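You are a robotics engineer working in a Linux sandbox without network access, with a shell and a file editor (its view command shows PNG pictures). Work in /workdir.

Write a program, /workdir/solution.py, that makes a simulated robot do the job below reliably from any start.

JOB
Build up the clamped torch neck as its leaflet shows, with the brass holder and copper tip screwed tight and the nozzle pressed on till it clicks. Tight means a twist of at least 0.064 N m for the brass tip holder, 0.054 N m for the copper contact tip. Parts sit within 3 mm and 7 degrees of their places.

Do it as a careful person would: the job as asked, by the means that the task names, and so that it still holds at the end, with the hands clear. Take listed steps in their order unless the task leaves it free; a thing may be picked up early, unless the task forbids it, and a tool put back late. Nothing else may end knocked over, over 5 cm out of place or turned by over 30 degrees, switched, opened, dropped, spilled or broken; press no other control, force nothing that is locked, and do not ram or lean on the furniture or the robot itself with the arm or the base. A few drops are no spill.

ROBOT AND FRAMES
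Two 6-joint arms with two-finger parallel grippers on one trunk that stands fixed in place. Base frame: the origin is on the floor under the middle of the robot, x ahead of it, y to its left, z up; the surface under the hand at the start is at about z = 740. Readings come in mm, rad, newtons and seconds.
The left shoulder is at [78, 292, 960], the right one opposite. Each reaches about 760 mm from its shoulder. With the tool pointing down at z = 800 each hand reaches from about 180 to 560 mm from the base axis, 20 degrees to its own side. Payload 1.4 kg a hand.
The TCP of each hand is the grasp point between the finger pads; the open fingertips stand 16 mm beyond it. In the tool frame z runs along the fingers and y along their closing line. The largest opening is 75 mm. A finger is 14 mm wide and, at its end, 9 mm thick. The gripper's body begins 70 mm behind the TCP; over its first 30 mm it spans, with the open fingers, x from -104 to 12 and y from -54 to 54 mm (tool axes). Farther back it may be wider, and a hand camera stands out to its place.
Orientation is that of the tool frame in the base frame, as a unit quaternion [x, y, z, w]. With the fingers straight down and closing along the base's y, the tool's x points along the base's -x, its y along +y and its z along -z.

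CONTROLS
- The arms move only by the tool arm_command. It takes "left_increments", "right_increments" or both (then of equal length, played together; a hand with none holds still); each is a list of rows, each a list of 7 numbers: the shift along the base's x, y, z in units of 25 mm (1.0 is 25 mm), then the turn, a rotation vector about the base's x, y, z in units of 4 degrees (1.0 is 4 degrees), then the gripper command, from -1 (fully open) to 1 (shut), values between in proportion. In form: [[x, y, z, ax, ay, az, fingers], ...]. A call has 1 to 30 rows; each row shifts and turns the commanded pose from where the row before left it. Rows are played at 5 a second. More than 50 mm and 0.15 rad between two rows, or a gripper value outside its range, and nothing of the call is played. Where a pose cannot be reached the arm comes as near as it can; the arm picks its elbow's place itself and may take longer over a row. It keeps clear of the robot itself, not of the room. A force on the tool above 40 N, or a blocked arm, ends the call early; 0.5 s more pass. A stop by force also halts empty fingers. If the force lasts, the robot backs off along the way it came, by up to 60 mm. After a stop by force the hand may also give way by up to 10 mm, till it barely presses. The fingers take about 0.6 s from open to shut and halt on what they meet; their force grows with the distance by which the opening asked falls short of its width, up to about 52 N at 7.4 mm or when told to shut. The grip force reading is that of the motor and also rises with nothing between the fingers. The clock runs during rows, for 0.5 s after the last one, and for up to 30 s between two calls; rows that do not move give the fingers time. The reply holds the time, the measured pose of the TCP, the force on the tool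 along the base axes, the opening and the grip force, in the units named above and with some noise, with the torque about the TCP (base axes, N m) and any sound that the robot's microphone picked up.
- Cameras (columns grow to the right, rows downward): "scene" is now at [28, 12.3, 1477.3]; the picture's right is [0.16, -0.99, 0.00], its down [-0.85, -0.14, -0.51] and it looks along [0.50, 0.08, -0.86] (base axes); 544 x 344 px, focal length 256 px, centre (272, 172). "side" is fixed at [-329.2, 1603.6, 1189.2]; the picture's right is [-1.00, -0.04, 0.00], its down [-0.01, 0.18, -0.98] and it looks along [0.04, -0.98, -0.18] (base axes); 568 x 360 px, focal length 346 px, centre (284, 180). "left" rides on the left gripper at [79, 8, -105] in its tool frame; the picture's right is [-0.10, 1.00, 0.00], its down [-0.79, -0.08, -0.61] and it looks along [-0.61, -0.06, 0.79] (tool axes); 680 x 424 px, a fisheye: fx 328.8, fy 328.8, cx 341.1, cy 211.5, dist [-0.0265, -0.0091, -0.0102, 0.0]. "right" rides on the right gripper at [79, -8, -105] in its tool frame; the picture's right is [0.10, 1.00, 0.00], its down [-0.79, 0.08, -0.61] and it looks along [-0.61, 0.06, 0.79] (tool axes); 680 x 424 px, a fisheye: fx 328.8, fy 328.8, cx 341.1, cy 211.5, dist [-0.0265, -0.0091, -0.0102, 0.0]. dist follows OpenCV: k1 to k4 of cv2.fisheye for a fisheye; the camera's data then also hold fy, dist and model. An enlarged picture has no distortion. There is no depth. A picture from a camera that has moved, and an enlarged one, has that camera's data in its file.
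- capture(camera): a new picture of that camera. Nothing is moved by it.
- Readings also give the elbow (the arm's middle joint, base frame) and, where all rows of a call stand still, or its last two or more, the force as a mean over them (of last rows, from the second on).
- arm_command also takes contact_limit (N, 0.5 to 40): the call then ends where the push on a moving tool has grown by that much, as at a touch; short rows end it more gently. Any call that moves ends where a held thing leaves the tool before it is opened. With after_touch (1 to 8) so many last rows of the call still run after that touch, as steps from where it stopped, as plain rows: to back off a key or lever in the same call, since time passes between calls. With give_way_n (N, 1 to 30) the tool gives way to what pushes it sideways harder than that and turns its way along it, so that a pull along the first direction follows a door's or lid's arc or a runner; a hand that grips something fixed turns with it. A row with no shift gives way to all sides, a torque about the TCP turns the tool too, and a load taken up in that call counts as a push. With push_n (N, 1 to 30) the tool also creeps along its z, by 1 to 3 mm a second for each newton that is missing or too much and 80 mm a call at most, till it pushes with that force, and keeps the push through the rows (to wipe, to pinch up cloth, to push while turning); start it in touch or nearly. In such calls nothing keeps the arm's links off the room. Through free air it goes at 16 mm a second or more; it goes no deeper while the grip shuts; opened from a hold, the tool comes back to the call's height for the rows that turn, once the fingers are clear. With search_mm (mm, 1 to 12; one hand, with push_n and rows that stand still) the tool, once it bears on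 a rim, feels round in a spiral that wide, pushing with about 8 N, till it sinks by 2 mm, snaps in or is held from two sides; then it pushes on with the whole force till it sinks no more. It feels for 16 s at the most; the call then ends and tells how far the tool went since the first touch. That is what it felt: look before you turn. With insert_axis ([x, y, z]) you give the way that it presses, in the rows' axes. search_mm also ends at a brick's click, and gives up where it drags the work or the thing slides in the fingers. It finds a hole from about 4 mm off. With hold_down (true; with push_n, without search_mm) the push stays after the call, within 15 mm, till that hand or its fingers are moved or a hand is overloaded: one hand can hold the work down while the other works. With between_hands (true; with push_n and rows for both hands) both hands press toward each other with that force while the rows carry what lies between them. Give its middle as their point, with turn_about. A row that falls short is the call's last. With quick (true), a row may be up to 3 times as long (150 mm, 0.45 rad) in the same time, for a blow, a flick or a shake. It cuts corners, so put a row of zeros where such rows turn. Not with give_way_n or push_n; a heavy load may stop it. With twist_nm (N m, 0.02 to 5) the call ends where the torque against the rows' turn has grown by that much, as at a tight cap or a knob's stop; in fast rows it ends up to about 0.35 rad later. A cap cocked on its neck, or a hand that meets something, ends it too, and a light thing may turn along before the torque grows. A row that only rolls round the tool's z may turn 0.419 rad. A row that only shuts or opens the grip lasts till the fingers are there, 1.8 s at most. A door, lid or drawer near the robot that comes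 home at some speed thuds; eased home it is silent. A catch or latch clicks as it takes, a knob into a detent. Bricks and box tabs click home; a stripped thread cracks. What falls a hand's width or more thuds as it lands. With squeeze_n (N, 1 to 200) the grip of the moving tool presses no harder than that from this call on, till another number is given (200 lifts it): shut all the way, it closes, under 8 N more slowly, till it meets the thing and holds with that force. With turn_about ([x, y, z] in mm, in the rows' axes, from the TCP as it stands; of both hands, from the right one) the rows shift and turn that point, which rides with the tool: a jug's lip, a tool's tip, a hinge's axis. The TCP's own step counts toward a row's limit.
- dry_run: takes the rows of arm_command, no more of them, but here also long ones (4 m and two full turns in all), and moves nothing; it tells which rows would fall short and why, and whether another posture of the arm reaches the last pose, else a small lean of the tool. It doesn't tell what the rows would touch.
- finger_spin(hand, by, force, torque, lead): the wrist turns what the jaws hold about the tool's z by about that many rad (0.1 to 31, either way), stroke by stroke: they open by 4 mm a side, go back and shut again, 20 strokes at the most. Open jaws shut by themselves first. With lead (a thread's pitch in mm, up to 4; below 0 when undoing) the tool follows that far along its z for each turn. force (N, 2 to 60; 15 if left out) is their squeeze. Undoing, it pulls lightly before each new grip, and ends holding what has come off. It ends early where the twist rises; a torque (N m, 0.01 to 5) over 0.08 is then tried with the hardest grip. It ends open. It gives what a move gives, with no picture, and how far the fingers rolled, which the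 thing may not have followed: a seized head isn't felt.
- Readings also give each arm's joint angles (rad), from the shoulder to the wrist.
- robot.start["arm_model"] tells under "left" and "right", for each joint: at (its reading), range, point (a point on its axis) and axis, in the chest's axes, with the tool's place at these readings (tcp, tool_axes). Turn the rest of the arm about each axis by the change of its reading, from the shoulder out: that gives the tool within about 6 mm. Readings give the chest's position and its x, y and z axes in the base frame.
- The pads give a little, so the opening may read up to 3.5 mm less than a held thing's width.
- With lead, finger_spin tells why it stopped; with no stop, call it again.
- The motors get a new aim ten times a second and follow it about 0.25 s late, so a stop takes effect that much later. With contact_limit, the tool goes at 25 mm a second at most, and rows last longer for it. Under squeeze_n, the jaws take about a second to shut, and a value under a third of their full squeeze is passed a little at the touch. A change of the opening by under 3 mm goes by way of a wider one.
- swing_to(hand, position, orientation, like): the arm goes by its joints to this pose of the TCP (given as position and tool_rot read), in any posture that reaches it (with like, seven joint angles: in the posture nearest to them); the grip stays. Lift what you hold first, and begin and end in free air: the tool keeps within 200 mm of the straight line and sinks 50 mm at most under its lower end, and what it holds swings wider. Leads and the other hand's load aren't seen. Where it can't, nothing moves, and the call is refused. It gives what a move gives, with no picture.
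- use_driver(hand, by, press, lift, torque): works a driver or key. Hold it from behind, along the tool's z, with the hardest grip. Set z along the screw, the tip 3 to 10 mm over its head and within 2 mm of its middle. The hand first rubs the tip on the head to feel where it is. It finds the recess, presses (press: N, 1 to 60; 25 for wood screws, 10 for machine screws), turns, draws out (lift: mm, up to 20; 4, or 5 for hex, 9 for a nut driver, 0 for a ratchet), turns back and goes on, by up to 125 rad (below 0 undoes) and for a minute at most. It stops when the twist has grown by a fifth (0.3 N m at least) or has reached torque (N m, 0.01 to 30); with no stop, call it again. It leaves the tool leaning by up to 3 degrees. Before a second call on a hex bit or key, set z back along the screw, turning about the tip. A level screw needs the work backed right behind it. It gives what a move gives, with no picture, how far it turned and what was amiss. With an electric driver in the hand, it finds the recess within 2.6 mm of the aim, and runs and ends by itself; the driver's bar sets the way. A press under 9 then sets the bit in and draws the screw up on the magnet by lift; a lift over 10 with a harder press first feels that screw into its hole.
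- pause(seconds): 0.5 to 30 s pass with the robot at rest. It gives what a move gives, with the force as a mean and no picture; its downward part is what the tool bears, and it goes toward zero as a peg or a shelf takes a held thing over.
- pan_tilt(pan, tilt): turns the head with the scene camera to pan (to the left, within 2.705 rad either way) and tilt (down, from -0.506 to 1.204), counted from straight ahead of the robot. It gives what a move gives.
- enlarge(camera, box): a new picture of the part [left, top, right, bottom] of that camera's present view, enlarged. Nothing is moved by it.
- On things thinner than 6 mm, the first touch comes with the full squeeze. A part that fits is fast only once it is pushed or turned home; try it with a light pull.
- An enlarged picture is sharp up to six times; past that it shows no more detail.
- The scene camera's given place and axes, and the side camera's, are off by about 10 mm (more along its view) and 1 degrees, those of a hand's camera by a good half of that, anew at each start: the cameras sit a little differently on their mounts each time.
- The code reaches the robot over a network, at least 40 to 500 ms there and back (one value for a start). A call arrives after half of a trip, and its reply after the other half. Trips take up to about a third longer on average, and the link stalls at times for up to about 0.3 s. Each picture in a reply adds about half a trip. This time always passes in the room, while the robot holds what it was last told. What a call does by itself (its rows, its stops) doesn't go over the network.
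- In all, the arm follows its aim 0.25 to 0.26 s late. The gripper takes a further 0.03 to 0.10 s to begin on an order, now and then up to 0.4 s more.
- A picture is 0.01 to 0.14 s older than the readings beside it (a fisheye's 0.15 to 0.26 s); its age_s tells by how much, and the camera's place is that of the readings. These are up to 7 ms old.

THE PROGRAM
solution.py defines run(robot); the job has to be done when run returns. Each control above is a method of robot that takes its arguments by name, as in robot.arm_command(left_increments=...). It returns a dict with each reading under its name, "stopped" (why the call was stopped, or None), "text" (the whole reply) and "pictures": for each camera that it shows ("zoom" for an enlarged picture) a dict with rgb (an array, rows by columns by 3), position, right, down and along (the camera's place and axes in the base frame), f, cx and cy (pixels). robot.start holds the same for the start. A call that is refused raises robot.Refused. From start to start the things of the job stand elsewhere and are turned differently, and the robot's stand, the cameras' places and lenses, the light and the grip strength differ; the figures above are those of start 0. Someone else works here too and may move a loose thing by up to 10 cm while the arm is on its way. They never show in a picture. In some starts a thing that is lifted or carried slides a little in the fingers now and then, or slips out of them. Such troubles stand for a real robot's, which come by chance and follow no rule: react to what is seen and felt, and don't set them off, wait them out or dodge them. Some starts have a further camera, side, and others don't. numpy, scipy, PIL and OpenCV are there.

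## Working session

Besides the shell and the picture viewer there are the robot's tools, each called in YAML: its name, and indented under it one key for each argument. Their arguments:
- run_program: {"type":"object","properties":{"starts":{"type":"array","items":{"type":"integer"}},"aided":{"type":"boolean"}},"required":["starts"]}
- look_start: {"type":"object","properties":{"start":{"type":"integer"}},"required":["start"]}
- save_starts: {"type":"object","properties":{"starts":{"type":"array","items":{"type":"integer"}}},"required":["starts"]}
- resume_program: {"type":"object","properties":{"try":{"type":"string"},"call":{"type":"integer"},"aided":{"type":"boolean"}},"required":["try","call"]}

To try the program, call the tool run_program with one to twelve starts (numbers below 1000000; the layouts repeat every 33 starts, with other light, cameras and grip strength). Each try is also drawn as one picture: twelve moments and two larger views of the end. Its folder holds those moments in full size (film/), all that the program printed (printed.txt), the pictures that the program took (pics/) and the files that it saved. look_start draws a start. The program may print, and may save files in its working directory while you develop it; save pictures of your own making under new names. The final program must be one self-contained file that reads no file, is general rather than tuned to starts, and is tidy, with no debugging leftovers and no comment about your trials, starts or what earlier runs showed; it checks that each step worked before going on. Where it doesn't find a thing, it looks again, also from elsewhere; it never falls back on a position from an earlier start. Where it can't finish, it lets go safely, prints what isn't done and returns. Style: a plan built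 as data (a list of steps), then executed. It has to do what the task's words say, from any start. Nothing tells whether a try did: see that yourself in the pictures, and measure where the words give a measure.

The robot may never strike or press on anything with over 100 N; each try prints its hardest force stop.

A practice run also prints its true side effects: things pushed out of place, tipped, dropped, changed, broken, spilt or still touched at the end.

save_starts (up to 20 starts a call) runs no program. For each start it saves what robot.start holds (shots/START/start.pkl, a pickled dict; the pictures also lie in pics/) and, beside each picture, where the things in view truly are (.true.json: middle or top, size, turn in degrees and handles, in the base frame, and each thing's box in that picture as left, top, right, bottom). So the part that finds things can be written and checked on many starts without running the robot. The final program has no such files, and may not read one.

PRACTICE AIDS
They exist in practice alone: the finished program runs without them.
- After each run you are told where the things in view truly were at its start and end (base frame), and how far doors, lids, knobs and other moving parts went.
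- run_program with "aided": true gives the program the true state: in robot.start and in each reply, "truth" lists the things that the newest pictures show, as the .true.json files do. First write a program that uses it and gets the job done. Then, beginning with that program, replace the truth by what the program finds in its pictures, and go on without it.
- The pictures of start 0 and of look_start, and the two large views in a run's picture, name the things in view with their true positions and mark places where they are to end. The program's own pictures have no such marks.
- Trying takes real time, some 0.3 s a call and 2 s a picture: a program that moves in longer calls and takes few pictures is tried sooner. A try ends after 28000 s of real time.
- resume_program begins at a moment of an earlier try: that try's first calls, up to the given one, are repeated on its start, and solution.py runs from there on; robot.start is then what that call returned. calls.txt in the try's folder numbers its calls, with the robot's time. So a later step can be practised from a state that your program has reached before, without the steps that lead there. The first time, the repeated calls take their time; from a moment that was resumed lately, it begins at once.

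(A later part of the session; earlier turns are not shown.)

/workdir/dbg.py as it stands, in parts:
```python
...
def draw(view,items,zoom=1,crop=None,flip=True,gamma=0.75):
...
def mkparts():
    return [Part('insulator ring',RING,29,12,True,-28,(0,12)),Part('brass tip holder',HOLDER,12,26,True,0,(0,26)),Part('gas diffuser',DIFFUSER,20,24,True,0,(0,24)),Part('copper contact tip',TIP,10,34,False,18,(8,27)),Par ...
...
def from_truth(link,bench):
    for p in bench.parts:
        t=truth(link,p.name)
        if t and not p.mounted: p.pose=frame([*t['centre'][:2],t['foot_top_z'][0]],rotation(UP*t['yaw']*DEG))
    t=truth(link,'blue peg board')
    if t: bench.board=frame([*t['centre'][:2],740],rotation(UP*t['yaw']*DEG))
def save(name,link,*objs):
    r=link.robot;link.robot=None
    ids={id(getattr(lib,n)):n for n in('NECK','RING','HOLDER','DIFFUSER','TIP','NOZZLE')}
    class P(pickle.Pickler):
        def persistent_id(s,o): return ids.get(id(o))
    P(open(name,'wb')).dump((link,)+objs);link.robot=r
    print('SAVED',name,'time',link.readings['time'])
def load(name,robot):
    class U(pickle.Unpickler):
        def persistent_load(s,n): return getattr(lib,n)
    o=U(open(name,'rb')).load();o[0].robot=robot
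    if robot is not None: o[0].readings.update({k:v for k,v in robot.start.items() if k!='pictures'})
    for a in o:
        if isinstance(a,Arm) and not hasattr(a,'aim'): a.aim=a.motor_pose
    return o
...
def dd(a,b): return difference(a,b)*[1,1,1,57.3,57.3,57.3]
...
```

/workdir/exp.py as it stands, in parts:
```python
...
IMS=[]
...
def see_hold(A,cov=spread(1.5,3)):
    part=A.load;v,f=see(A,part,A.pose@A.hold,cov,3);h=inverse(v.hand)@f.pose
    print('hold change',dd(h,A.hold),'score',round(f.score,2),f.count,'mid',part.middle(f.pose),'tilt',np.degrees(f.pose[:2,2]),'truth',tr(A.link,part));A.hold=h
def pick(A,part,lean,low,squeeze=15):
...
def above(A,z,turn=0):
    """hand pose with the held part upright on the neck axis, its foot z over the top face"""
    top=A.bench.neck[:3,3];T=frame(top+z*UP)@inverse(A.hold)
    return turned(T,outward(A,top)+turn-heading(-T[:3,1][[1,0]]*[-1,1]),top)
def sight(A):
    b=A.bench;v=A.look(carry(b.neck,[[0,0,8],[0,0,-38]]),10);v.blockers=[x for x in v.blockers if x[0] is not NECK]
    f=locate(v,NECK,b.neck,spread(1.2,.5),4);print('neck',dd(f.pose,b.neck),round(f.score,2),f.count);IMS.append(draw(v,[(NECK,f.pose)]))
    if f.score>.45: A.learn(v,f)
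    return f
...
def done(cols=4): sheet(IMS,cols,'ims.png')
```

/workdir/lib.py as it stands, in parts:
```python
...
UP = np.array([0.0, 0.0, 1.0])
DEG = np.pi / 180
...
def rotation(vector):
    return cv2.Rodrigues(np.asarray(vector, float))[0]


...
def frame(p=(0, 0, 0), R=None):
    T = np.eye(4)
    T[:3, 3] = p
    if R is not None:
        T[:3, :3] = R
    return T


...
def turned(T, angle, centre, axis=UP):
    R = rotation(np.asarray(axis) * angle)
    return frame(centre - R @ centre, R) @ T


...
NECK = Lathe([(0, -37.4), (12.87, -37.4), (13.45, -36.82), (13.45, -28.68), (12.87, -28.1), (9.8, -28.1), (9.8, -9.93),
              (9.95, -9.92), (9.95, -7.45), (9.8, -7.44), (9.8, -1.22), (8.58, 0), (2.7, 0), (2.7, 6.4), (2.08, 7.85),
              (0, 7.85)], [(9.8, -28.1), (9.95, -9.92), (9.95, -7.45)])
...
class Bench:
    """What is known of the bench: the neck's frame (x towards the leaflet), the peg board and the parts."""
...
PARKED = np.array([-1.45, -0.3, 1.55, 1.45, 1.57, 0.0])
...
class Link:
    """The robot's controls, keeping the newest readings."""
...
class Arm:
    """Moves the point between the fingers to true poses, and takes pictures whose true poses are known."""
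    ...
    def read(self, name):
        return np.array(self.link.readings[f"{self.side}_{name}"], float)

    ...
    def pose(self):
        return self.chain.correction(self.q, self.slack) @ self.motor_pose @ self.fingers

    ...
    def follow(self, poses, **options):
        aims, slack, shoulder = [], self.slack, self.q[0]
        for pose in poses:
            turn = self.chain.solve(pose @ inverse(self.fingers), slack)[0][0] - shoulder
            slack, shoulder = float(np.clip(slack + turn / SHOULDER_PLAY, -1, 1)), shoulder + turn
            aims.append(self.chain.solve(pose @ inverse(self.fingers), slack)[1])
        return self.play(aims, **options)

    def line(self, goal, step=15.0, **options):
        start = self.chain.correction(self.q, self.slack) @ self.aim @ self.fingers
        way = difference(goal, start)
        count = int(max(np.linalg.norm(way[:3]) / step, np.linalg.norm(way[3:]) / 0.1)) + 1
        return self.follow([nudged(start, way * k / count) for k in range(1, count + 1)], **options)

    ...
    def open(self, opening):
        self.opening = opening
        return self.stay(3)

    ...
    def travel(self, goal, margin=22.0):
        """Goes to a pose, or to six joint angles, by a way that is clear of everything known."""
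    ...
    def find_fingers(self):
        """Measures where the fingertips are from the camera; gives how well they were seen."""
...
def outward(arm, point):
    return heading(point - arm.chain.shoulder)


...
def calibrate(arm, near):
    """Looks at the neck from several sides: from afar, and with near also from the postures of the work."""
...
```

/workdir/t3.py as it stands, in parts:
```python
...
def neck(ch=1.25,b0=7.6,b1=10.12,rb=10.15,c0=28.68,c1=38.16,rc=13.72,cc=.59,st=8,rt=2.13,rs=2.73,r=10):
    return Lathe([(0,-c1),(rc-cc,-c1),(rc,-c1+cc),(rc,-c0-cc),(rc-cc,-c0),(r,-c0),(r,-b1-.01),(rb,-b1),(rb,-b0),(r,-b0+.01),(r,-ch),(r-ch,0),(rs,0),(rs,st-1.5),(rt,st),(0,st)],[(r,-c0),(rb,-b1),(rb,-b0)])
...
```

```bash
cd /workdir; cat src/d_kinematics.py src/e_bench.py src/g_calibrate.py
```

```text
# ---------------------------------------------------------------- the arms' kinematics

LIMITS = np.array([[-2.583, 3.019], [-1.535, 2.059], [0.035, 3.054], [-1.535, 1.535], [0.035, 3.106], [-2.059, 2.059]])
LINKS = np.array([[20, 0, 0], [0, 0, 264], [245, 0, 60], [0, 0, -74], [0, 0, 0], [-44, 0, -166.3]])
HOME = np.array([0, 0, 90, 90, 90, 0]) * DEG
STRAIGHT_ELBOW = np.arctan2(60, 245)
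FINGERS_DOWN = np.diag([-1.0, 1.0, -1.0])
SHOULDER_PLAY = 0.12 * DEG


def leaning(yaw, lean):
    """Fingers pointing down and, by lean, towards the heading yaw; the closing line is level."""
    return rotation(yaw * UP) @ rotation([0, -lean, 0]) @ FINGERS_DOWN


class Chain:
    """One arm's links, each with a small unknown shift and turn that is learnt from looks at the neck."""

    def __init__(self, side):
        self.sign = 1 if side == "right" else -1
        self.shoulder = np.array([60, -300.0 * self.sign, 960])
        self.axes = np.array([[0, 0, 1], [0, 1, 0], [0, 1, 0], [0, 1, 0], [-1, 0, 0], [0, 0, -1]], float)
        self.axes[[0, 4, 5]] *= self.sign
        self.errors = np.zeros((7, 6))
        self.doubt = np.tile([5, 5, 5, 0.5 * DEG, 0.5 * DEG, 0.5 * DEG], (7, 1))
        self.doubt[:6, 3:] += 2.5 * DEG * abs(self.axes)
        self.doubt[0, :3], self.doubt[6] = 20, [8, 8, 8, DEG, DEG, DEG]

    def frames(self, q, errors=None):
        """The frame before each joint, and last the tool frame."""
        p, R, frames = self.shoulder, np.eye(3), []
        for k in range(7):
            if errors is not None:
                p, R = p + R @ errors[k, :3], R @ rotation(errors[k, 3:])
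            frames.append(frame(p, R if k < 6 else R @ FINGERS_DOWN))
            if k < 6:
                R = R @ rotation(self.axes[k] * (q[k] - HOME[k]))
                p = p + R @ LINKS[k]
        return frames

    def correction(self, q, slack=0.0):
        """What takes a pose as the motors read it to where it truly is."""
        true_q = q - [SHOULDER_PLAY * slack, 0, 0, 0, 0, 0]
        return self.frames(true_q, self.errors)[6] @ inverse(self.frames(q)[6])

    def slopes(self, q, point):
        """How a pose at point, riding on the tool, moves with each link error."""
        frames, columns = self.frames(q, self.errors), []
        frames[6] = frames[6] @ frame(R=FINGERS_DOWN)
        for T in frames:
            R = T[:3, :3]
            columns.append(np.block([[R, np.cross(R.T, point - T[:3, 3]).T], [np.zeros((3, 3)), R]]))
        return np.hstack(columns)

    def joints(self, T):
        """The joint angles for a pose as the motors read it; beyond reach the elbow's angle falls below straight."""
        wrist = carry(T, [-44, 0, -166.3]) - self.shoulder
        back = rotation(-heading(wrist) * UP)
        hand = back @ T[:3, :3] @ FINGERS_DOWN
        pitch, roll = np.arctan2(hand[0, 2], hand[2, 2]), np.arcsin(np.clip(-hand[1, 2], -1, 1))
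        spin = heading((rotation([-roll, 0, 0]) @ rotation([0, -pitch, 0]) @ hand)[:, 0])
        out, up = np.hypot(*wrist[:2]) - 20 + 74 * np.sin(pitch), wrist[2] + 74 * np.cos(pitch)
        span, upper, fore = np.hypot(out, up), LINKS[1, 2], np.linalg.norm(LINKS[2])
        lift = np.arctan2(out, up) - np.arccos(np.clip((span ** 2 + upper ** 2 - fore ** 2) / (2 * span * upper), -1, 1))
        droop = STRAIGHT_ELBOW - np.arctan2(up - upper * np.cos(lift), out - upper * np.sin(lift))
        elbow = droop - lift + np.pi / 2 - max(0, span - upper - fore) / 100
        return np.array([self.sign * heading(wrist), lift, elbow, pitch - droop + np.pi / 2,
                         np.pi / 2 - self.sign * roll, -self.sign * spin])

    def solve(self, T, slack=0.0, rounds=4):
        """The joint angles and the motors' pose that put the tool truly at T."""
        aim = T
        for _ in range(rounds):
            aim = inverse(self.correction(self.joints(aim), slack)) @ T
        return self.joints(aim), aim


def headroom(q):
    """How far the joints are from their stops, and the elbow from straight, in rad."""
    return min((q - LIMITS[:, 0]).min(), (LIMITS[:, 1] - q).min(), (q[2] - STRAIGHT_ELBOW - 0.2) / 2)


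# ---------------------------------------------------------------- the bench, and what the hand must keep clear of

TABLE, NECK_HEIGHT, BOARD_THICKNESS = 740.0, 143.5, 12.0


class Trouble(Exception):
    """A step did not work out."""


class Part:
    """A part of the torch. Its frame sits in the middle of its lower end, with z along its axis."""

    def __init__(self, name, shape, width, length, reversible, seat, band):
        self.name, self.shape, self.width, self.length, self.reversible = name, shape, width, length, reversible
        self.seat = seat        # height of its lower end over the neck's top face, once fitted
        self.band = band        # the stretch of its length that can be gripped
        self.radius = width / 2 / (np.cos(30 * DEG) if shape is HOLDER else 1)
        self.pose = None        # where it was last seen
        self.mounted = False

    def middle(self, pose=None):
        return carry(self.pose if pose is None else pose, [0, 0, self.length / 2])

    def ends(self, pose):
        return carry(pose, [[0, 0, 0], [0, 0, self.length]])

    def spheres(self):
        size = min(self.radius, self.length / 2, 6.0)
        rim = circle(1, 0, 1)[2][::2] * (self.radius - size)
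        heights = np.linspace(size, self.length - size, int(self.length / 10) + 2)
        return np.array([np.r_[p + z * UP, size] for z in heights for p in rim])


def hand_spheres(gap, sign):
    """Spheres (x, y, z, radius) that fill the fingers, the gripper's body and its camera, in the tool frame."""
    rows = ((14.5, 1.6, (5.5, 0.5, -4)), (10, 2.1, (5, -2, -8)), (4, 2.7, (4.5, -4, -13)), (-4, 3.4, (4, -4, -12, -21)),
            (-14, 4.5, (3, -6, -16, -30)), (-28, 7.5, (0, -12, -26, -41)), (-44, 11, (-3, -20, -38, -54)),
            (-60, 13, (-4, -24, -44, -66, -88)))
    spheres = [(x, side * (gap / 2 + r), z, r) for z, r, xs in rows for x in xs for side in (1, -1)]
    spheres += [(x, y, z, 19) for x in np.linspace(-88, -4, 5) for y in np.linspace(-38, 38, 4) for z in (-86, -112)]
    spheres += [(84, -8 * sign, -112, 24), (50, 0, -125, 22), (20, 0, -125, 24), (-44, 0, -160, 48)]
    return np.array(spheres, float)


def to_box(points, pose, half):
    beyond = abs(carry(inverse(pose), points)) - half
    return np.linalg.norm(np.maximum(beyond, 0), axis=1) + np.minimum(beyond.max(1), 0)


def to_cylinder(points, pose, radius, low, high):
    local = carry(inverse(pose), points)
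    beyond = np.c_[np.hypot(local[:, 0], local[:, 1]) - radius, np.maximum(low - local[:, 2], local[:, 2] - high)]
    return np.linalg.norm(np.maximum(beyond, 0), axis=1) + np.minimum(beyond.max(1), 0)


def to_rod(points, a, b, radius):
    a, along = np.array(a), np.subtract(b, a)
    nearest = a + np.clip((points - a) @ along / (along @ along), 0, 1)[:, None] * along
    return np.linalg.norm(points - nearest, axis=1) - radius


class Bench:
    """What is known of the bench: the neck's frame (x towards the leaflet), the peg board and the parts."""
    PEGS = ((-128, 10.5), (0, 10), (64, 7), (128, 3))

    def __init__(self, parts):
        self.parts, self.neck, self.board = parts, None, None

    def stack(self):
        """The neck and the parts on it, as (shape, pose)."""
        return [(NECK, self.neck)] + [(part.shape, part.pose) for part in self.parts if part.mounted]

    def distances(self, points, ignore=()):
        """The distance of each point from the nearest solid thing."""
        local = carry(inverse(self.neck), points)
        found = [points[:, 2] - TABLE, to_box(points, frame([0, 0, 460]), [150, 400, 460]),
                 to_box(local, frame(Plate.CENTRE + 6 * UP), np.r_[Plate.HALF, 6])]
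        found += [to_rod(local, *rod) for rod in (Plate.BODY[0], Plate.BODY[1], Plate.BODY[3])]
        if NECK not in ignore:
            found += [to_cylinder(local, frame(), r, -52, top) for r, top in ((13.5, -28), (10, 0), (3, 8))]
        if self.board is not None:
            found.append(to_box(points, self.board, [160, 28, BOARD_THICKNESS]))
            found += [to_cylinder(points, self.board @ frame([x, 0, 0]), r, 0, 26) for x, r in self.PEGS]
        found += [to_cylinder(points, part.pose, part.radius, 0, part.length)
                  for part in self.parts if part.pose is not None and part.shape not in ignore]
        return np.min(found, 0)

    def clearance(self, spheres, ignore=()):
        return (self.distances(spheres[:, :3], ignore) - spheres[:, 3]).min()

    def intrusion(self, spheres):
        """How deep spheres reach into the bench's back row, where the leaflet and the welding sets stand."""
        x, y, z = carry(inverse(self.neck), spheres[:, :3]).T
        height, r = z + NECK_HEIGHT, spheres[:, 3]
        leaflet = np.minimum(x - 75 - 0.45 * height, 275 - height) + r
        welders = np.min([x - 20, -250 - y, 320 - height], 0) + r
        return max(0.0, leaflet.max(), welders.max())


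def placed(spheres, pose):
    return np.c_[carry(pose, spheres[:, :3]), spheres[:, 3]]


# ---------------------------------------------------------------- learning an arm's errors from looks at the neck

def outward(arm, point):
    return heading(point - arm.chain.shoulder)


def facing(point, yaw, lean, back):
    """A hand pose whose camera sees the point between the fingertips, this far beyond them."""
    R = leaning(yaw, lean)
    return frame(point - back * R @ unit([-79, 0, 105]), R)


def sight_neck(arm, with_plate):
    """Looks at the neck and learns from it; gives whether it was seen."""
    bench = arm.bench
    doubt = spread(30, 4)
    if arm.sightings:
        slopes = arm.chain.slopes(arm.q, bench.neck[:3, 3])
        doubt = 4 * slopes @ arm.uncertainty @ slopes.T + spread(1, 0.4)
    radius = min(55.0, 3 + 1.5 * np.sqrt(np.diag(doubt)[:3].max()))
    close = arm.look(carry(bench.neck, [[0, 0, 8], [0, 0, -38]]), radius + 8)
    close.blockers = [blocker for blocker in close.blockers if blocker[0] is not NECK]
    fit = locate(close, NECK, bench.neck, doubt, radius)
    if fit.score < 0.5:
        return False
    if with_plate:
        wide = arm.look(carry(fit.pose, Plate.CENTRE + [[0, 95, 0], [0, -95, 0]]), 50)
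        wide.blockers = [blocker for blocker in wide.blockers if blocker[0] is not NECK]
        attitudes = [frame(fit.pose[:3, 3], rotation(a * DEG * UP) @ fit.pose[:3, :3]) for a in (-4, -2, 0, 2, 4)]
        starts = [frame(fit.pose[:3, 3], swing(T[:3, :3] @ Plate.CENTRE, carry(moved, Plate.CENTRE) - T[:3, 3]) @ T[:3, :3])
                  for T in attitudes for _, moved in candidates(wide, Plate(), [T], 14, 2)]
        pairs = [(close, NECK), (wide, Plate())]
        both = max((Fit(pairs, bench.neck, doubt, start) for start in starts), key=lambda both: both.score)
        if Fit(pairs[1:], both.pose, spread(0.05, 0.02), reaches=(2,)).score > 0.45:
            fit = both
    arm.learn(close, fit)
    return True


def calibrate(arm, near):
    """Looks at the neck from several sides: from afar, and with near also from the postures of the work."""
    top = arm.bench.neck[:3, 3]
    radial = outward(arm, top)
    looks = [(0, 15, 130, True), (35, 10, 110, True), (-35, 10, 110, True), (0, 30, 80, True)]
    if near:
        looks += [(30, 40, 30, False), (-30, 40, 30, False), (-55, 55, 30, False), (0, 50, 30, False), (55, 55, 30, False)]
    for turn, lean, back, with_plate in looks:
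        aim = top + (0 if with_plate else 40) * UP
        poses = [facing(aim, radial + turn * DEG, lean * DEG, back + extra) for extra in (0, 25, 50, 90, 140, 200)]
        poses = [pose for pose in poses if arm.reach(pose) > 0.08]
        if poses and (with_plate or len(arm.sightings) >= 2):
            arm.travel(poses[0])
            sight_neck(arm, with_plate)
    if len(arm.sightings) < 3:
        raise Trouble(f"the {arm.side} hand's camera does not find the neck")
```

```bash
cd /workdir; cat src/f_arm.py
```

```text
# ---------------------------------------------------------------- one arm with its hand and camera

PARKED = np.array([-1.45, -0.3, 1.55, 1.45, 1.57, 0.0])
WIDE_OPEN = 75.0


def quaternion_matrix(quaternion):
    x, y, z, w = unit(quaternion)
    cross = np.array([[0, -z, y], [z, 0, -x], [-y, x, 0]])
    return np.eye(3) + 2 * w * cross + 2 * cross @ cross


class Link:
    """The robot's controls, keeping the newest readings."""

    def __init__(self, robot):
        self.robot, self.readings = robot, dict(robot.start)

    def call(self, control, **arguments):
        try:
            reply = getattr(self.robot, control)(**arguments)
        except self.robot.Refused as refusal:
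            raise Trouble(f"{control} was refused: {refusal}") from None
        self.readings.update(reply)
        return reply


class Arm:
    """Moves the point between the fingers to true poses, and takes pictures whose true poses are known."""

    def __init__(self, link, side, bench):
        self.link, self.side, self.bench, self.chain = link, side, bench, Chain(side)
        self.lens = link.readings["pictures"][side]
        self.mount = inverse(self.motor_pose) @ camera_pose(self.lens)
        self.fingers = frame()      # the fingers' true frame in the tool frame, as the camera sees them
        self.slack = 0.0            # which side of its play the shoulder is on, -1 to 1
        self.aim = self.motor_pose  # the pose last asked of the motors
        self.opening = WIDE_OPEN    # the opening asked for
        self.sightings = []
        self.load, self.hold = None, None   # the part in the hand and its pose in the fingers' frame

    def read(self, name):
        return np.array(self.link.readings[f"{self.side}_{name}"], float)

    @property
    def q(self):
        return np.delete(self.read("joint angles"), 2)

    @property
    def gap(self):
        return float(self.read("finger_gap"))

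    @property
    def motor_pose(self):
        return frame(self.read("position"), quaternion_matrix(self.read("tool_rot")))

    @property
    def pose(self):
        return self.chain.correction(self.q, self.slack) @ self.motor_pose @ self.fingers

    @property
    def camera(self):
        return self.pose @ inverse(self.fingers) @ self.mount

    def joints_for(self, pose):
        return self.chain.solve(pose @ inverse(self.fingers), rounds=3)[0]

    def reach(self, pose):
        return headroom(self.joints_for(pose))

    def spheres(self, pose, opening=None):
        return placed(hand_spheres(self.gap if opening is None else opening, self.chain.sign), pose)

    # -- moving

    def rows(self, aims):
        steps = [difference(b, a) for a, b in zip([self.aim] + aims, aims)]
        grip = float(np.clip(1 - 2 * self.opening / WIDE_OPEN, -1, 1))
        return [[*map(float, step[:3] / 25), *map(float, step[3:] / (4 * DEG)), grip] for step in steps]

    def play(self, aims, **options):
        """Sends the motors through these poses, a row each; gives the last reply."""
        rows = self.rows(aims)
        shoulder = [self.q[0]] + [self.chain.joints(aim)[0] for aim in aims]
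        for first in range(0, len(rows), 30):
            reply = self.link.call("arm_command", **{f"{self.side}_increments": rows[first:first + 30]}, **options)
            if reply["stopped"]:
                shoulder = shoulder[:1]
                break
        yielding = reply["stopped"] or "push_n" in options or "give_way_n" in options or "out of reach" in reply["text"]
        self.aim = self.motor_pose if yielding else aims[-1]
        for turn in np.diff(shoulder[:max(1, len(shoulder) - 1)] + [self.q[0]]):
            self.slack = float(np.clip(self.slack + turn / SHOULDER_PLAY, -1, 1))
        return reply

    def follow(self, poses, **options):
        aims, slack, shoulder = [], self.slack, self.q[0]
        for pose in poses:
            turn = self.chain.solve(pose @ inverse(self.fingers), slack)[0][0] - shoulder
            slack, shoulder = float(np.clip(slack + turn / SHOULDER_PLAY, -1, 1)), shoulder + turn
            aims.append(self.chain.solve(pose @ inverse(self.fingers), slack)[1])
        return self.play(aims, **options)

    def line(self, goal, step=15.0, **options):
        start = self.chain.correction(self.q, self.slack) @ self.aim @ self.fingers
        way = difference(goal, start)
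        count = int(max(np.linalg.norm(way[:3]) / step, np.linalg.norm(way[3:]) / 0.1)) + 1
        return self.follow([nudged(start, way * k / count) for k in range(1, count + 1)], **options)

    def settle(self, goal, tolerance=0.4, tries=4):
        """Nudges the hand till the readings put it at the goal."""
        for _ in range(tries):
            miss = difference(goal, self.pose)
            if np.linalg.norm(miss[:3]) < tolerance and np.linalg.norm(miss[3:]) < 1.5 * tolerance * DEG:
                return
            self.aim = nudged(self.aim, -0.6 * miss)
            self.line(goal)

    def stay(self, count=1, **options):
        return self.play([self.aim] * count, **options)

    def open(self, opening):
        self.opening = opening
        return self.stay(3)

    def shut(self, squeeze):
        self.opening = 0.0
        return self.stay(7, squeeze_n=squeeze)

    def joint_path(self, corners):
        path = []
        for a, b in zip([self.q] + corners, corners):
            count = int(max(abs(b - a).max() / 0.09, abs((b - a)[:3]).sum() / 0.065, abs((b - a)[1:4].sum()) / 0.08)) + 1
            path += [a + (b - a) * k / count for k in range(1, count + 1)]
        return path

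    def body(self, q):
        """Spheres of the forearm, the hand and its load at these joint angles."""
        frames = self.chain.frames(q, self.chain.errors)
        pose = frames[6] @ self.fingers
        spheres = [self.spheres(pose), np.c_[np.linspace(frames[2][:3, 3], frames[3][:3, 3], 5), np.full(5, 50)]]
        if self.load is not None:
            spheres.append(placed(self.load.spheres(), pose @ self.hold))
        return np.vstack(spheres)

    def risk(self, path, margin):
        """How much closer than its ends allow, or than the margin, a path comes to things."""
        bodies = [self.body(q) for q in [self.q] + path]
        room = np.array([self.bench.clearance(body) for body in bodies])
        depth = np.array([self.bench.intrusion(body) for body in bodies])
        rank = np.arange(len(bodies))
        wanted = np.minimum(margin, np.minimum(room[0] + 3 * rank, room[-1] + 3 * rank[::-1]))
        return max((wanted - room).max(), depth.max() - max(depth[0], depth[-1]))

    def travel(self, goal, margin=22.0):
        """Goes to a pose, or to six joint angles, by a way that is clear of everything known."""
        end = self.joints_for(goal) if np.ndim(goal) == 2 else np.array(goal)
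        if headroom(end) < 0:
            raise Trouble(f"the {self.side} arm cannot reach there")
        random = np.random.default_rng(len(self.sightings))
        ways = [[end]]
        for lift in (0.15, 0.3, 0.5):
            above = [q - lift * np.array([0, 1, 0, -0.6, 0, 0]) for q in (self.q, end)]
            ways += [[above[0], end], [above[1], end], above + [end]]
        for _ in range(60):
            ways.append([q + random.normal([0, -0.25, 0, 0, 0, 0], 0.25) for q in (self.q, end)] + [end])
        for way in ways:
            path = self.joint_path(way)
            if min(map(headroom, way)) >= 0 and self.risk(path, margin) < 1.0:
                aims = [self.chain.frames(q)[6] for q in path]
                if self.possible(aims):
                    reply = self.play(aims)
                    if reply["stopped"]:
                        raise Trouble(f"the {self.side} arm was stopped on its way: {reply['stopped']}")
                    return
        raise Trouble(f"no clear way for the {self.side} arm")

    def possible(self, aims):
        """Whether the robot expects to get through these poses without meeting itself."""
        stride = -(-len(aims) // 30)
        rows = self.rows(aims[::-1][::stride][::-1])
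        return "fall short" not in self.link.call("dry_run", **{f"{self.side}_increments": rows})["text"]

    # -- looking

    def pixels(self, points):
        local = carry(inverse(self.camera), points)
        aside = np.linalg.norm(local[:, :2], axis=1, keepdims=True)
        angle = np.minimum(np.arctan2(aside, local[:, 2:]), 1.3)
        bent = angle * (1 + sum(k * angle ** (2 * n + 2) for n, k in enumerate(self.lens["dist"])))
        return [self.lens["cx"], self.lens["cy"]] + self.lens["f"] * bent * local[:, :2] / aside

    def look(self, points, margin):
        """An enlarged picture round these points, with the fingers and the known things as blockers."""
        pixels, size = self.pixels(points), np.array(self.lens["rgb"].shape[1::-1])
        pad = margin * self.lens["f"] / np.linalg.norm(np.mean(points, 0) - self.camera[:3, 3])
        side = np.minimum(max(np.ptp(pixels, axis=0).max() + 2 * pad, 113), size)
        corner = np.clip((pixels.min(0) + pixels.max(0) - side) / 2, 0, size - side)
        box = [int(n) for n in (*corner, *(corner + side))]
        picture = self.link.call("enlarge", camera=self.side, box=box)["pictures"]["zoom"]
        view = View(picture, self.chain.correction(self.q, self.slack) @ camera_pose(picture), self.bench.stack())
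        view.hand = view.pose @ inverse(self.mount) @ self.fingers
        view.blockers.append((Fingers(self.gap), view.hand))
        if self.load is not None:
            view.blockers.append((self.load.shape, view.hand @ self.hold))
        return view

    def find_fingers(self):
        """Measures where the fingertips are from the camera; gives how well they were seen."""
        view = self.look(carry(self.pose, [[0, s * (self.gap / 2 + 8), z] for s in (1, -1) for z in (16, -25)]), 12)
        view.blockers = []
        fit = locate(view, Fingers(self.gap), view.hand, spread(6, 0.3), 12)
        if fit.score > 0.45:
            self.fingers = self.fingers @ inverse(view.hand) @ fit.pose
        return fit.score

    def learn(self, view, fit):
        """Takes in a sighting of the neck and solves for the link errors anew."""
        noise = np.linalg.inv(fit.information + np.linalg.inv(spread(50, 30))) + spread(0.45, 0.18)
        on_tool = self.mount @ inverse(view.pose) @ fit.pose
        self.sightings.append((self.q - [SHOULDER_PLAY * self.slack, 0, 0, 0, 0, 0], on_tool, np.linalg.inv(noise)))
        chain, stiffness = self.chain, np.diag(self.chain.doubt.ravel() ** -2.0)
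        for attempt in range(4):
            normal, pull = stiffness.copy(), -stiffness @ chain.errors.ravel()
            for q, on_tool, weight in self.sightings:
                seen = chain.frames(q, chain.errors)[6] @ on_tool
                miss, slopes = difference(self.bench.neck, seen), chain.slopes(q, seen[:3, 3])
                weight = weight / (1 + (miss @ weight @ miss / 15 if attempt > 1 else 0))
                normal, pull = normal + slopes.T @ weight @ slopes, pull + slopes.T @ weight @ miss
            chain.errors = chain.errors + np.linalg.solve(normal, pull).reshape(7, 6)
        self.uncertainty = np.linalg.inv(normal)
```

```bash
cd /workdir; cat dbg.py exp.py shapefit.py mk.sh last.sh solution.py; ls runs old
```

```text
from lib import *
from PIL import Image
import pickle
np.set_printoptions(precision=2,suppress=True,linewidth=170)
def draw(view,items,zoom=1,crop=None,flip=True,gamma=0.75):
    im=cv2.resize(view.rgb,None,fx=zoom,fy=zoom,interpolation=cv2.INTER_CUBIC)
    im=(255*(im/255.)**gamma).astype(np.uint8);pts=[]
    for shape,pose in items:
        _,px,n=view.outline(shape,pose,0.6)
        if not len(px): continue
        d,w=view.nearest_edges(px,n,2);pts.append(px)
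        for uv,r,ww in zip(px,d,w):
            u,v=np.round((uv+.5)*zoom-.5).astype(int)
            cv2.circle(im,(int(u),int(v)),1 if zoom>1 else 0,(0,255,0) if abs(r)<1.2 and ww>.3 else (255,0,255),-1)
    if crop and pts:
        p=np.vstack(pts);c=((p.min(0)+p.max(0))/2*zoom).astype(int);w,h=crop
        im=np.pad(im,((h,h),(w,w),(0,0)))[c[1]+h-h//2:c[1]+h+h//2,c[0]+w-w//2:c[0]+w+w//2]
    return im[::-1,::-1] if flip else im
def sheet(ims,cols,path='/workdir/v/a.png'):
    h=max(i.shape[0] for i in ims);w=max(i.shape[1] for i in ims);rows=-(-len(ims)//cols)
    W=np.zeros((rows*h,cols*w,3),np.uint8)
    for k,i in enumerate(ims): W[k//cols*h:k//cols*h+i.shape[0],k%cols*w:k%cols*w+i.shape[1]]=i
    Image.fromarray(W).save(path)
import lib,os,copy
NAMES={'ring':'insulator ring','holder':'brass tip holder','diffuser':'gas diffuser','tip':'copper contact tip','nozzle':'conical nozzle'}
def mkparts():
    return [Part('insulator ring',RING,29,12,True,-28,(0,12)),Part('brass tip holder',HOLDER,12,26,True,0,(0,26)),Part('gas diffuser',DIFFUSER,20,24,True,0,(0,24)),Part('copper contact tip',TIP,10,34,False,18,(8,27)),Part('conical nozzle',NOZZLE,27,76,False,-16,(0,54))]
def truth(link,name):
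    return next((t for t in link.readings.get('truth',[]) if t['name']==name),None)
def from_truth(link,bench):
    for p in bench.parts:
        t=truth(link,p.name)
        if t and not p.mounted: p.pose=frame([*t['centre'][:2],t['foot_top_z'][0]],rotation(UP*t['yaw']*DEG))
    t=truth(link,'blue peg board')
    if t: bench.board=frame([*t['centre'][:2],740],rotation(UP*t['yaw']*DEG))
def save(name,link,*objs):
    r=link.robot;link.robot=None
    ids={id(getattr(lib,n)):n for n in('NECK','RING','HOLDER','DIFFUSER','TIP','NOZZLE')}
    class P(pickle.Pickler):
        def persistent_id(s,o): return ids.get(id(o))
    P(open(name,'wb')).dump((link,)+objs);link.robot=r
    print('SAVED',name,'time',link.readings['time'])
def load(name,robot):
    class U(pickle.Unpickler):
        def persistent_load(s,n): return getattr(lib,n)
    o=U(open(name,'rb')).load();o[0].robot=robot
    if robot is not None: o[0].readings.update({k:v for k,v in robot.start.items() if k!='pictures'})
    for a in o:
        if isinstance(a,Arm) and not hasattr(a,'aim'): a.aim=a.motor_pose
    return o
def show(T): return f"{T[:3,3]} z{np.degrees(T[:2,2])} yaw {np.degrees(heading(T[:3,0])):.1f}"
def dd(a,b): return difference(a,b)*[1,1,1,57.3,57.3,57.3]
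import json,glob
def picfile(path):
    p=json.load(open(path[:-4]+'.json'));p['rgb']=np.asarray(Image.open(path).convert('RGB'));return p
from dbg import *
IMS=[]
def grasp(part,spin,lean,low,beyond=3):
    R=leaning(spin,lean);h=low+16*np.cos(lean)+7*np.sin(lean)
    return frame([-beyond*np.cos(spin),-beyond*np.sin(spin),h],R)
def see(A,part,prior,cov,radius,keep=True):
    v=A.look(part.ends(prior),radius+part.radius+3)
    f=locate(v,part.shape,prior,cov,radius,[rotation(UP*a*DEG) for a in (0,20,-20)] if part.shape is HOLDER and radius>5 else [np.eye(3)])
    if keep: IMS.append(draw(v,[(part.shape,f.pose)]))
    return v,f
def tr(link,part):
    t=truth(link,part.name);return t and (t['centre'],t['yaw'],t['tilt'],t['foot_top_z'])
def see_hold(A,cov=spread(1.5,3)):
    part=A.load;v,f=see(A,part,A.pose@A.hold,cov,3);h=inverse(v.hand)@f.pose
    print('hold change',dd(h,A.hold),'score',round(f.score,2),f.count,'mid',part.middle(f.pose),'tilt',np.degrees(f.pose[:2,2]),'truth',tr(A.link,part));A.hold=h
def pick(A,part,lean,low,squeeze=15):
    b=A.bench;op=part.width+22
    def choose():
        best=None
        for s in np.arange(0,360,60 if part.shape is HOLDER else 10)*DEG+(30*DEG if part.shape is HOLDER else 0):
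            G=grasp(part,s,lean,low);T=part.pose@G
            r=min(A.reach(T),A.reach(raised(T,35)))
            if r<0.05: continue
            c=min(b.clearance(A.spheres(raised(T,z),op)[A.spheres(T,op)[:,2]>part.pose[2,3]+8],[part.shape]) for z in (0,15,35))
            sc=min(c,12)+10*min(r,.4)
            if best is None or sc>best[0]: best=sc,G,c,r
        print('grasp',best[2:],show(part.pose@best[1]));return best[1]
    G=choose();A.opening=op
    A.travel(raised(part.pose@G,35))
    v,f=see(A,part,part.pose,spread(10,[1,1,30]),15);print('seen',dd(f.pose,part.pose),f.score);part.pose=frame(f.pose[:3,3],rotation(UP*heading(f.pose[:3,0])))
    G=choose()
    A.line(raised(part.pose@G,8),10)
    v,f=see(A,part,part.pose,spread(1.5,[.7,.7,3]),3);print('seen',dd(f.pose,part.pose),f.score);part.pose=frame(f.pose[:3,3],rotation(UP*heading(f.pose[:3,0])))
    A.line(part.pose@G,4);print('miss',dd(A.pose,part.pose@G));A.settle(part.pose@G);print('miss',dd(A.pose,part.pose@G))
    A.hold=inverse(A.pose)@part.pose
    r=A.shut(squeeze);print('gap',A.gap,A.read('grasp_force'),A.read('force'),dd(A.pose,part.pose@G))
    A.load=part;part.pose=None;see_hold(A)
    A.line(raised(A.pose,20),8);see_hold(A)
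def above(A,z,turn=0):
    """hand pose with the held part upright on the neck axis, its foot z over the top face"""
    top=A.bench.neck[:3,3];T=frame(top+z*UP)@inverse(A.hold)
    return turned(T,outward(A,top)+turn-heading(-T[:3,1][[1,0]]*[-1,1]),top)
def sight(A):
    b=A.bench;v=A.look(carry(b.neck,[[0,0,8],[0,0,-38]]),10);v.blockers=[x for x in v.blockers if x[0] is not NECK]
    f=locate(v,NECK,b.neck,spread(1.2,.5),4);print('neck',dd(f.pose,b.neck),round(f.score,2),f.count);IMS.append(draw(v,[(NECK,f.pose)]))
    if f.score>.45: A.learn(v,f)
    return f
def st(A,tag=''):
    r=A.link.readings;P=A.pose@A.hold if A.hold is not None else A.pose
    print(tag,'foot',P[:3,3]-A.bench.neck[:3,3],'tilt',np.degrees(P[:2,2]),'yaw %.1f'%np.degrees(heading(P[:3,0])),'F',A.read('force'),'M',A.read('wrist_torque'),'gap',A.gap,A.read('grasp_force'),'|',r['stopped'],[l for l in r['text'].split('\n') if not l.startswith(('time','left','right_','chest','head','right joints','truth'))])
def done(cols=4): sheet(IMS,cols,'ims.png')
from dbg import *
from scipy.spatial import cKDTree
def shapefit(make,x,data,rounds=(5,4,3,2,2),cov=spread(30,20),sd=None):
    """data: list of [view,pose]; x: dict of params"""
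    names=list(x);v=np.array([x[n] for n in names],float);mk=lambda v:make(**dict(zip(names,map(float,v))))
    for reach in rounds:
        S=mk(v);Sd=[mk(v+0.03*np.eye(len(v))[k]) for k in range(len(v))];N=np.eye(len(v))*4.;b=np.zeros(len(v));sc=[]
        for d in data:
            view,pose=d
            f=Fit([(view,S)],pose,cov,reaches=(reach,reach));d[1]=f.pose;sc.append(f.score)
            J,dist,w=f.measure(view,S,reach);P,px,n=view.outline(S,f.pose);cols=[]
            for s in Sd:
                P2,px2,n2=view.outline(s,f.pose);dist3,j=cKDTree(P2).query(P);c=((px2[j]-px)*n2[j]).sum(1)*np.sign((n2[j]*n).sum(1))/0.03
                cols.append(np.where((dist3<0.4)&(abs(c)<1.6*view.f/np.linalg.norm(view.eye-pose[:3,3])),c,0))
            K=np.array(cols).T;W=w/(1+(dist/(0.45*reach))**2)**2
            H=J.T@(W[:,None]*J)+np.linalg.inv(cov);X=J.T@(W[:,None]*K)
            N+=K.T@(W[:,None]*K)-X.T@np.linalg.solve(H,X);b+=K.T@(W*dist)-X.T@np.linalg.solve(H,J.T@(W*dist))
        v=v+np.linalg.solve(N,b)
        print(dict(zip(names,v.round(2).tolist())),'score %.2f'%np.mean(sc))
    print('sd',np.sqrt(np.diag(np.linalg.inv(N))))
    return mk(v)
#!/bin/bash
# lib.py = all sources; "mk.sh final" also makes it the solution
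cd /workdir && cat src/*.py > lib.py && python -m py_compile lib.py && { [ "$1" = final ] && cp lib.py solution.py; true; }
ls -d /workdir/runs/* | tail -${1:-1}
import sys; sys.path.insert(0,'/workdir')
from exp import *
def run(robot):
  try:
    link,bench,A,B=load('/workdir/runs/014_start0/s2.pkl',robot)
    rng=np.random.default_rng(1);top=bench.neck[:3,3];Rr=rotation(-outward(A,top)*UP)
    foot=lambda:Rr@((A.pose@A.hold)[:3,3]-top)
    for k in range(24):
        o=Rr.T@np.r_[rng.uniform(-1.6,1.6,2),0]*(k>2)
        T=frame(o)@above(A,0)
        A.line(raised(T,3),3);a=foot()
        A.follow([raised(T,z) for z in (2,1,0,-1,-2,-3,-4,-5)]);b=foot()
        print(Rr@o,a,b,'IN' if b[2]<-2.5 else '',Rr@A.read('force'))
        A.line(raised(T,3),3)
    see_hold(A);sight(A)
  finally: done()
old:
geo.py
t1.py
t2.py
t3.py
t4.py
t5.py
t6.py
t7.py
t8.py
t9.py

runs:
002_start0
003_start0
004_start0
005_start0
006_start0
006_start33
007_start0
008_start0
009_start0
010_start0
011_start0
012_start0
013_start0
014_start0
015_start0
016_start0
```

View /workdir/start0/pics/000_scene.png

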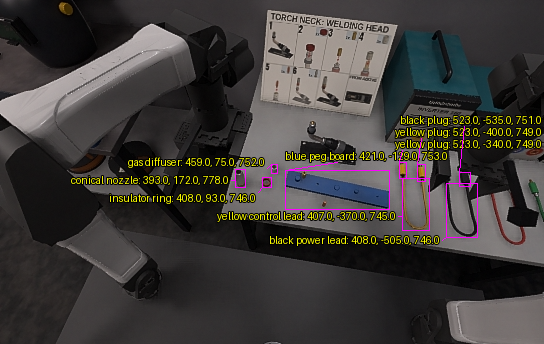

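```bash
cd /workdir; ls runs/010_start0 runs/011_start0; cat runs/010_start0/solution.py 2>/dev/null | head -50; head -c 1500 runs/010_start0/printed.txt; cat shots/0/pics/*scene*.true.json | python -c "
import json,sys
d=json.load(sys.stdin)
for t in (d if isinstance(d,list) else d.get('things',d)): print(t)" | cut -c1-330
```

```text
runs/010_start0:
cal.png
calls.txt
film
film.png
pics
printed.txt
s1.pkl
solution.py

runs/011_start0:
calls.txt
film
film.png
ims.png
pics
printed.txt
s2.pkl
solution.py
import sys; sys.path.insert(0,'/workdir')
from dbg import *
def run(robot):
    link=Link(robot);bench=Bench(mkparts());bench.neck=frame([558,-25,885]);from_truth(link,bench)
    A=Arm(link,'right',bench);B=Arm(link,'left',bench)
    B.travel(PARKED)
    ims=[];learn=Arm.learn
    def spy(self,view,fit):
        print('sight',dd(fit.pose,bench.neck),fit.score,fit.count);ims.append(draw(view,[(NECK,fit.pose)]));learn(self,view,fit)
    Arm.learn=spy
    calibrate(A,True)
    Arm.learn=learn
    print(A.chain.errors*[1,1,1,57.3,57.3,57.3])
    print(A.find_fingers(),dd(A.fingers,frame()))
    A.open(40);print(A.find_fingers(),dd(A.fingers,frame()))
    sheet(ims,5,'cal.png')
    save('s1.pkl',link,bench,A,B)
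sight [ -1.59  -3.04 -20.57  -2.92   3.6    1.87] 0.8799291203500275 850
sight [ 4.23  3.05  1.78  0.32 -0.26  0.09] 0.7460141693286936 812
sight [ 0.08  1.76  0.63  1.24 -0.69 -0.27] 0.8127345401336713 506
sight [ 3.33 -0.18  2.31  0.2  -1.48  0.16] 0.7828714298781895 504
sight [ 1.31  0.23 -0.29  0.29 -0.88  0.2 ] 0.6717530786386552 492
sight [ 0.92 -0.45 -0.7   0.07 -0.09 -0.13] 0.6533289398206327 492
sight [ 0.58 -1.06  1.32  0.47 -0.41 -0.14] 0.6295038831005974 493
[[-21.86  -7.5    2.06  -0.23   0.13  -0.24]
 [ -1.22   0.03   0.13   0.07   0.04  -0.01]
 [  0.38   0.03   0.08  -0.13  -0.59  -0.05]
 [  2.66   0.03  -1.68   0.06  -3.92  -0.15]
 [  1.45   0.03  -0.64   0.53  -0.09  -0.16]
 [  1.4    2.12   3.02   0.02  -0.13  -1.5 ]
 [  0.32  -2.22   7.73  -0.04   0.47  -0.19]]
0.8228764557080886 [-1.3   3.82  6.6  -0.04 -0.07  0.01]
0.8261727448606727 [-0.66  3.69  6.3  -0.18  0.12  0.  ]
SAVED s1.pkl time 44.2
{'name': 'insulator ring', 'centre': [408.0, 93.0, 746.0], 'size': [29.0, 29.0, 12.0], 'yaw': -136.0, 'tilt': 0, 'foot_top_z': [740.0, 752.0], 'box': [262, 177, 271, 187]}
{'name': 'gas diffuser', 'centre': [459.0, 75.0, 752.0], 'size': [20.0, 20.0, 24.0], 'yaw': -45.0, 'tilt': 0, 'foot_top_z': [740.0, 764.0], 'box': [271, 164, 277, 173]}
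{'name': 'brass tip holder', 'centre': [443.0, -22.0, 765.0], 'size': [12.0, 14.0, 26.0], 'yaw': -133.0, 'tilt': 0, 'foot_top_z': [752.0, 778.0]}
{'name': 'copper contact tip', 'centre': [357.0, -93.0, 757.0], 'size': [10.0, 10.0, 34.0], 'yaw': 73.0, 'tilt': 0, 'foot_top_z': [740.0, 774.0]}
{'name': 'conical nozzle', 'centre': [393.0, 172.0, 778.0], 'size': [27.0, 27.0, 76.0], 'yaw': 147.0, 'tilt': 0, 'foot_top_z': [740.0, 816.0], 'box': [235, 169, 245, 187]}
{'name': 'yellow control lead', 'centre': [407.0, -370.0, 745.0], 'corners': [[339.0, -390.0, 743.0], [494.0, -400.0, 749.0], [494.0, -340.0, 749.0], [339.0, -350.0, 743.0]], 'top_z': 749.0, 'box': [402, 178, 429, 230]}
{'name': 'blue peg board', 'centre': [421.0, -129.0, 753.0], 'size': [320.0, 56.0, 26.0], 'yaw': -94.0, 'tilt': 0, 'foot_top_z': [740.0, 766.0], 'box': [285, 170, 389, 209]}
{'name': 'yellow plug', 'centre': [523.0, -340.0, 749.0], 'size': [18.0, 18.0, 61.0], 'yaw': -90.0, 'tilt': 90, 'foot_top_z': [740.0, 758.0], 'box': [399, 162, 406, 178]}
{'name': 'black power lead', 'centre': [408.0, -505.0, 746.0], 'corners': [[343.0, -530.0, 744.0], [494.0, -535.0, 751.0], [494.0, -475.0, 751.0], [344.0, -481.0, 744.0]], 'top_z': 751.0, 'box': [446, 183, 477, 237]}
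{'name': 'yellow plug', 'centre': [523.0, -400.0, 749.0], 'size': [18.0, 18.0, 61.0], 'yaw': -90.0, 'tilt': 90, 'foot_top_z': [740.0, 758.0], 'box': [417, 164, 425, 181]}
{'name': 'black plug', 'centre': [523.0, -475.0, 751.0], 'size': [22.0, 22.0, 61.0], 'yaw': -90.0, 'tilt': 90, 'foot_top_z': [740.0, 762.0]}
{'name': 'black plug', 'centre': [523.0, -535.0, 751.0], 'size': [22.0, 22.0, 61.0], 'yaw': -90.0, 'tilt': 90, 'foot_top_z': [740.0, 762.0], 'box': [459, 172, 470, 186]}
```

```bash
cd /workdir; ./mk.sh; cat >> exp.py <<'EOF'
def at(A,off,z,tilt,turn=0,side=0):
    """hand pose with the held part's foot off (along the fingers' heading) and z from the neck's top, top leaning back by tilt"""
    top=A.bench.neck[:3,3];y=outward(A,top)+turn;h=np.array([np.cos(y),np.sin(y),0]);t=np.cross(UP,h)
    T=above(A,z,turn)
    return frame(off*h+side*t)@turned(T,-tilt*DEG,top+z*UP,t)
def path(A,keys,turn=0,side=0,bias=0,step=1.2):
    keys=np.array(keys,float);out=[]
    for a,b in zip(keys,keys[1:]):
        n=int(max(abs(b-a)/[step,step,2.5]))+1
        out+=[a+(b-a)*k/n for k in range(1,n+1)]
    return [at(A,o+bias,z,t,turn,side) for o,z,t in out]
def foot(A):
    top=A.bench.neck[:3,3];Rr=rotation(-outward(A,top)*UP);P=A.pose@A.hold
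    return np.r_[Rr@(P[:3,3]-top),np.degrees((Rr@P[:3,2])[:2])]
EOF
cat > solution.py <<'EOF'
import sys; sys.path.insert(0,'/workdir')
from exp import *
def run(robot):
  try:
    link=Link(robot);bench=Bench(mkparts());bench.neck=frame([556.5,-24,883.5]);from_truth(link,bench)
    A=Arm(link,'right',bench);B=Arm(link,'left',bench)
    B.travel(PARKED)
    learn=Arm.learn
    def spy(self,view,fit):
        print('sight',dd(fit.pose,bench.neck),round(fit.score,2),fit.count);IMS.append(draw(view,[(NECK,fit.pose)]));learn(self,view,fit)
    Arm.learn=spy
    calibrate(A,True)
    Arm.learn=learn
    A.open(40);print(A.find_fingers(),dd(A.fingers,frame()))
    save('s1.pkl',link,bench,A,B)
    ring=bench.parts[0]
    pick(A,ring,40*DEG,0.8,15)
    A.travel(at(A,0,22,8));sight(A);see_hold(A)
    A.line(at(A,-2,14,15));sight(A);see_hold(A)
    save('s2.pkl',link,bench,A,B)
    keys=[(-2,6,15),(-2,-1,15),(.3,-2.5,15),(1,-4,14),(.8,-6,7),(.4,-8,3)]
    for bias,side in [(0,0),(1.5,0),(-1.5,0),(0,1),(0,-1),(0,2),(0,-2),(-3,0),(3,0),(0,0)]:
        A.line(at(A,-2+bias,6,15,0,side),3);a=foot(A)
        A.follow(path(A,keys,0,side,bias));b=foot(A)
        print(bias,side,a,b,'IN' if b[2]<-5 else '',A.read('force'),link.readings['stopped'])
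        A.follow(path(A,[keys[-1],(0,3,3),keys[0]],0,side,bias))
        see_hold(A);IMS.pop()
  finally: done(5)
EOF
```

```text
(no output)
```

run_program:
  starts: [0]
  aided: true

```text
start 0: the program ran to its end; ended at 174 s after 89 calls; force stops 0; side effects: th ring is still touched; picture: runs/017_start0/film.png
truly, at the start (base frame, mm): insulator ring middle [408.0, 93.0, 746.0], turned -136.0 degrees; gas diffuser middle [459.0, 75.0, 752.0], turned -45.0 degrees; brass tip holder middle [443.0, -22.0, 765.0], turned -133.0 degrees; copper contact tip middle [357.0, -93.0, 757.0], turned 73.0 degrees; conical nozzle middle [393.0, 172.0, 778.0], turned 147.0 degrees; yellow control lead middle [407.0, -370.0, 745.0]; blue peg board middle [421.0, -129.0, 753.0], turned -94.0 degrees; yellow plug middle [523.0, -340.0, 749.0], turned -90.0 degrees; black power lead middle [408.0, -505.0, 746.0]; yellow plug middle [523.0, -400.0, 749.0], turned -90.0 degrees; black plug middle [523.0, -475.0, 751.0], turned -90.0 degrees; black plug middle [523.0, -535.0, 751.0], turned -90.0 degrees
truly, at the end (base frame, mm): insulator ring middle [558.0, -25.0, 888.0], turned -102.0 degrees; gas diffuser middle [459.0, 75.0, 752.0], turned -45.0 degrees; brass tip holder middle [443.0, -22.0, 765.0], turned -133.0 degrees; copper contact tip middle [357.0, -93.0, 757.0], turned 73.0 degrees; conical nozzle middle [393.0, 172.0, 778.0], turned 147.0 degrees; blue peg board middle [421.0, -129.0, 753.0], turned -94.0 degrees; leaflet middle [849.0, -36.0, 873.0], turned -92.0 degrees; yellow plug middle [523.0, -340.0, 749.0], turned -90.0 degrees; yellow plug middle [523.0, -400.0, 749.0], turned -90.0 degrees; yellow control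 lead middle [407.0, -370.0, 745.0]
892.34] tilt [-11.26  -7.35] truth ([554.0, -25.0, 891.0], -102.0, 14, [880.0, 902.0])
1.5 0 [  1.85   1.32   2.93 -14.62  -0.89] [ 8.13  1.85 -2.18 -4.41 -0.58]  [-8.8 -5.1  5.1] None
hold change [-1.44  0.08 -2.47  1.35  1.94 -1.28] score 0.24 315 mid [555.71 -22.11 895.6 ] tilt [-11.65  -5.44] truth ([555.0, -24.0, 892.0], -104.0, 5, [884.0, 899.0])
-1.5 0 [ -0.42   1.66   2.81 -14.65  -0.67] [  0.54   1.87 -10.2   -2.73  -0.77] IN [-6.7 -3.9  0.6] None
hold change [ 0.24 -0.82 -0.33 -0.47 -0.11  0.38] score 0.28 318 mid [554.28 -24.09 892.93] tilt [-12.37  -8.52] truth ([554.0, -26.0, 889.0], -104.0, 7, [881.0, 897.0])
0 1 [  2.03   2.77   5.48 -15.05  -0.98] [ 7.42  3.03  0.12 -4.62 -0.7 ]  [-6.3 -3.9  7.5] None
hold change [-0.52 -1.6   0.04  0.03  3.21  0.02] score 0.22 319 mid [556.91 -22.86 893.29] tilt [-9.7  -6.56] truth ([555.0, -23.0, 890.0], -105.0, 3, [883.0, 896.0])
0 -1 [  1.93  -0.38   3.09 -14.73  -0.83] [ 8.34  0.74  0.33 -4.92 -0.54]  [-8.7 -4.2  7.4] None
hold change [ 0.06  2.32 -0.24  0.68  0.66 -0.84] score 0.24 304 mid [554.94 -21.63 893.34] tilt [-12.51  -6.67] truth ([554.0, -24.0, 890.0], -105.0, 3, [883.0, 896.0])
0 2 [  0.94   3.49   3.62 -14.82  -0.85] [ 8.3   3.37  0.24 -4.66 -0.55]  [-9.2 -5.6  7.6] None
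hold change [ 0.07 -0.7  -0.56  0.91  0.84 -1.1 ] score 0.22 303 mid [555.56 -21.14 893.59] tilt [-12.57  -6.27] truth ([555.0, -23.0, 890.0], -105.0, 4, [883.0, 897.0])
0 -2 [  2.46   0.41   4.11 -14.81  -0.57] [ 5.35  0.41 -4.46 -3.56 -0.96]  [-7.1 -4.6  5.8] None
hold change [-1.47  1.94 -1.95  0.29 -1.21 -0.62] score 0.21 321 mid [555.85 -22.87 896.63] tilt [-14.29  -8.  ] truth ([556.0, -26.0, 891.0], -103.0, 15, [881.0, 902.0])
-3 0 [  1.11   1.3    6.65 -15.82  -0.66] [ 2.54  1.87 -3.96 -4.19 -0.92]  [-6.9 -4.1  5.8] None
hold change [ 1.01 -1.3   1.   -0.43 -0.64  0.35] score 0.23 304 mid [556.23 -23.84 893.88] tilt [-13.43  -8.97] truth ([556.0, -26.0, 890.0], -103.0, 11, [881.0, 900.0])
3 0 [  5.24   1.66   4.88 -15.37  -0.94] [ 7.9   2.3  -3.37 -3.77 -0.77]  [-8.5 -5.5  6.7] None
hold change [-1.74  1.67 -0.67  0.66 -2.95 -0.96] score 0.2 321 mid [558.48 -20.15 894.09] tilt [-15.41  -7.95] truth ([558.0, -23.0, 888.0], -102.0, 20, [875.0, 901.0])
0 0 [  3.6    1.59   5.68 -15.48  -0.75] [ 4.29  2.24 -3.85 -3.33 -0.85]  [-10.   -6.6   9.2] None
hold change [ 1.33 -1.45  0.32  0.11  0.16 -0.2 ] score 0.28 314 mid [558.2  -22.85 891.76] tilt [-12.67  -7.52] truth ([558.0, -25.0, 888.0], -102.0, 18, [876.0, 899.0])
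```

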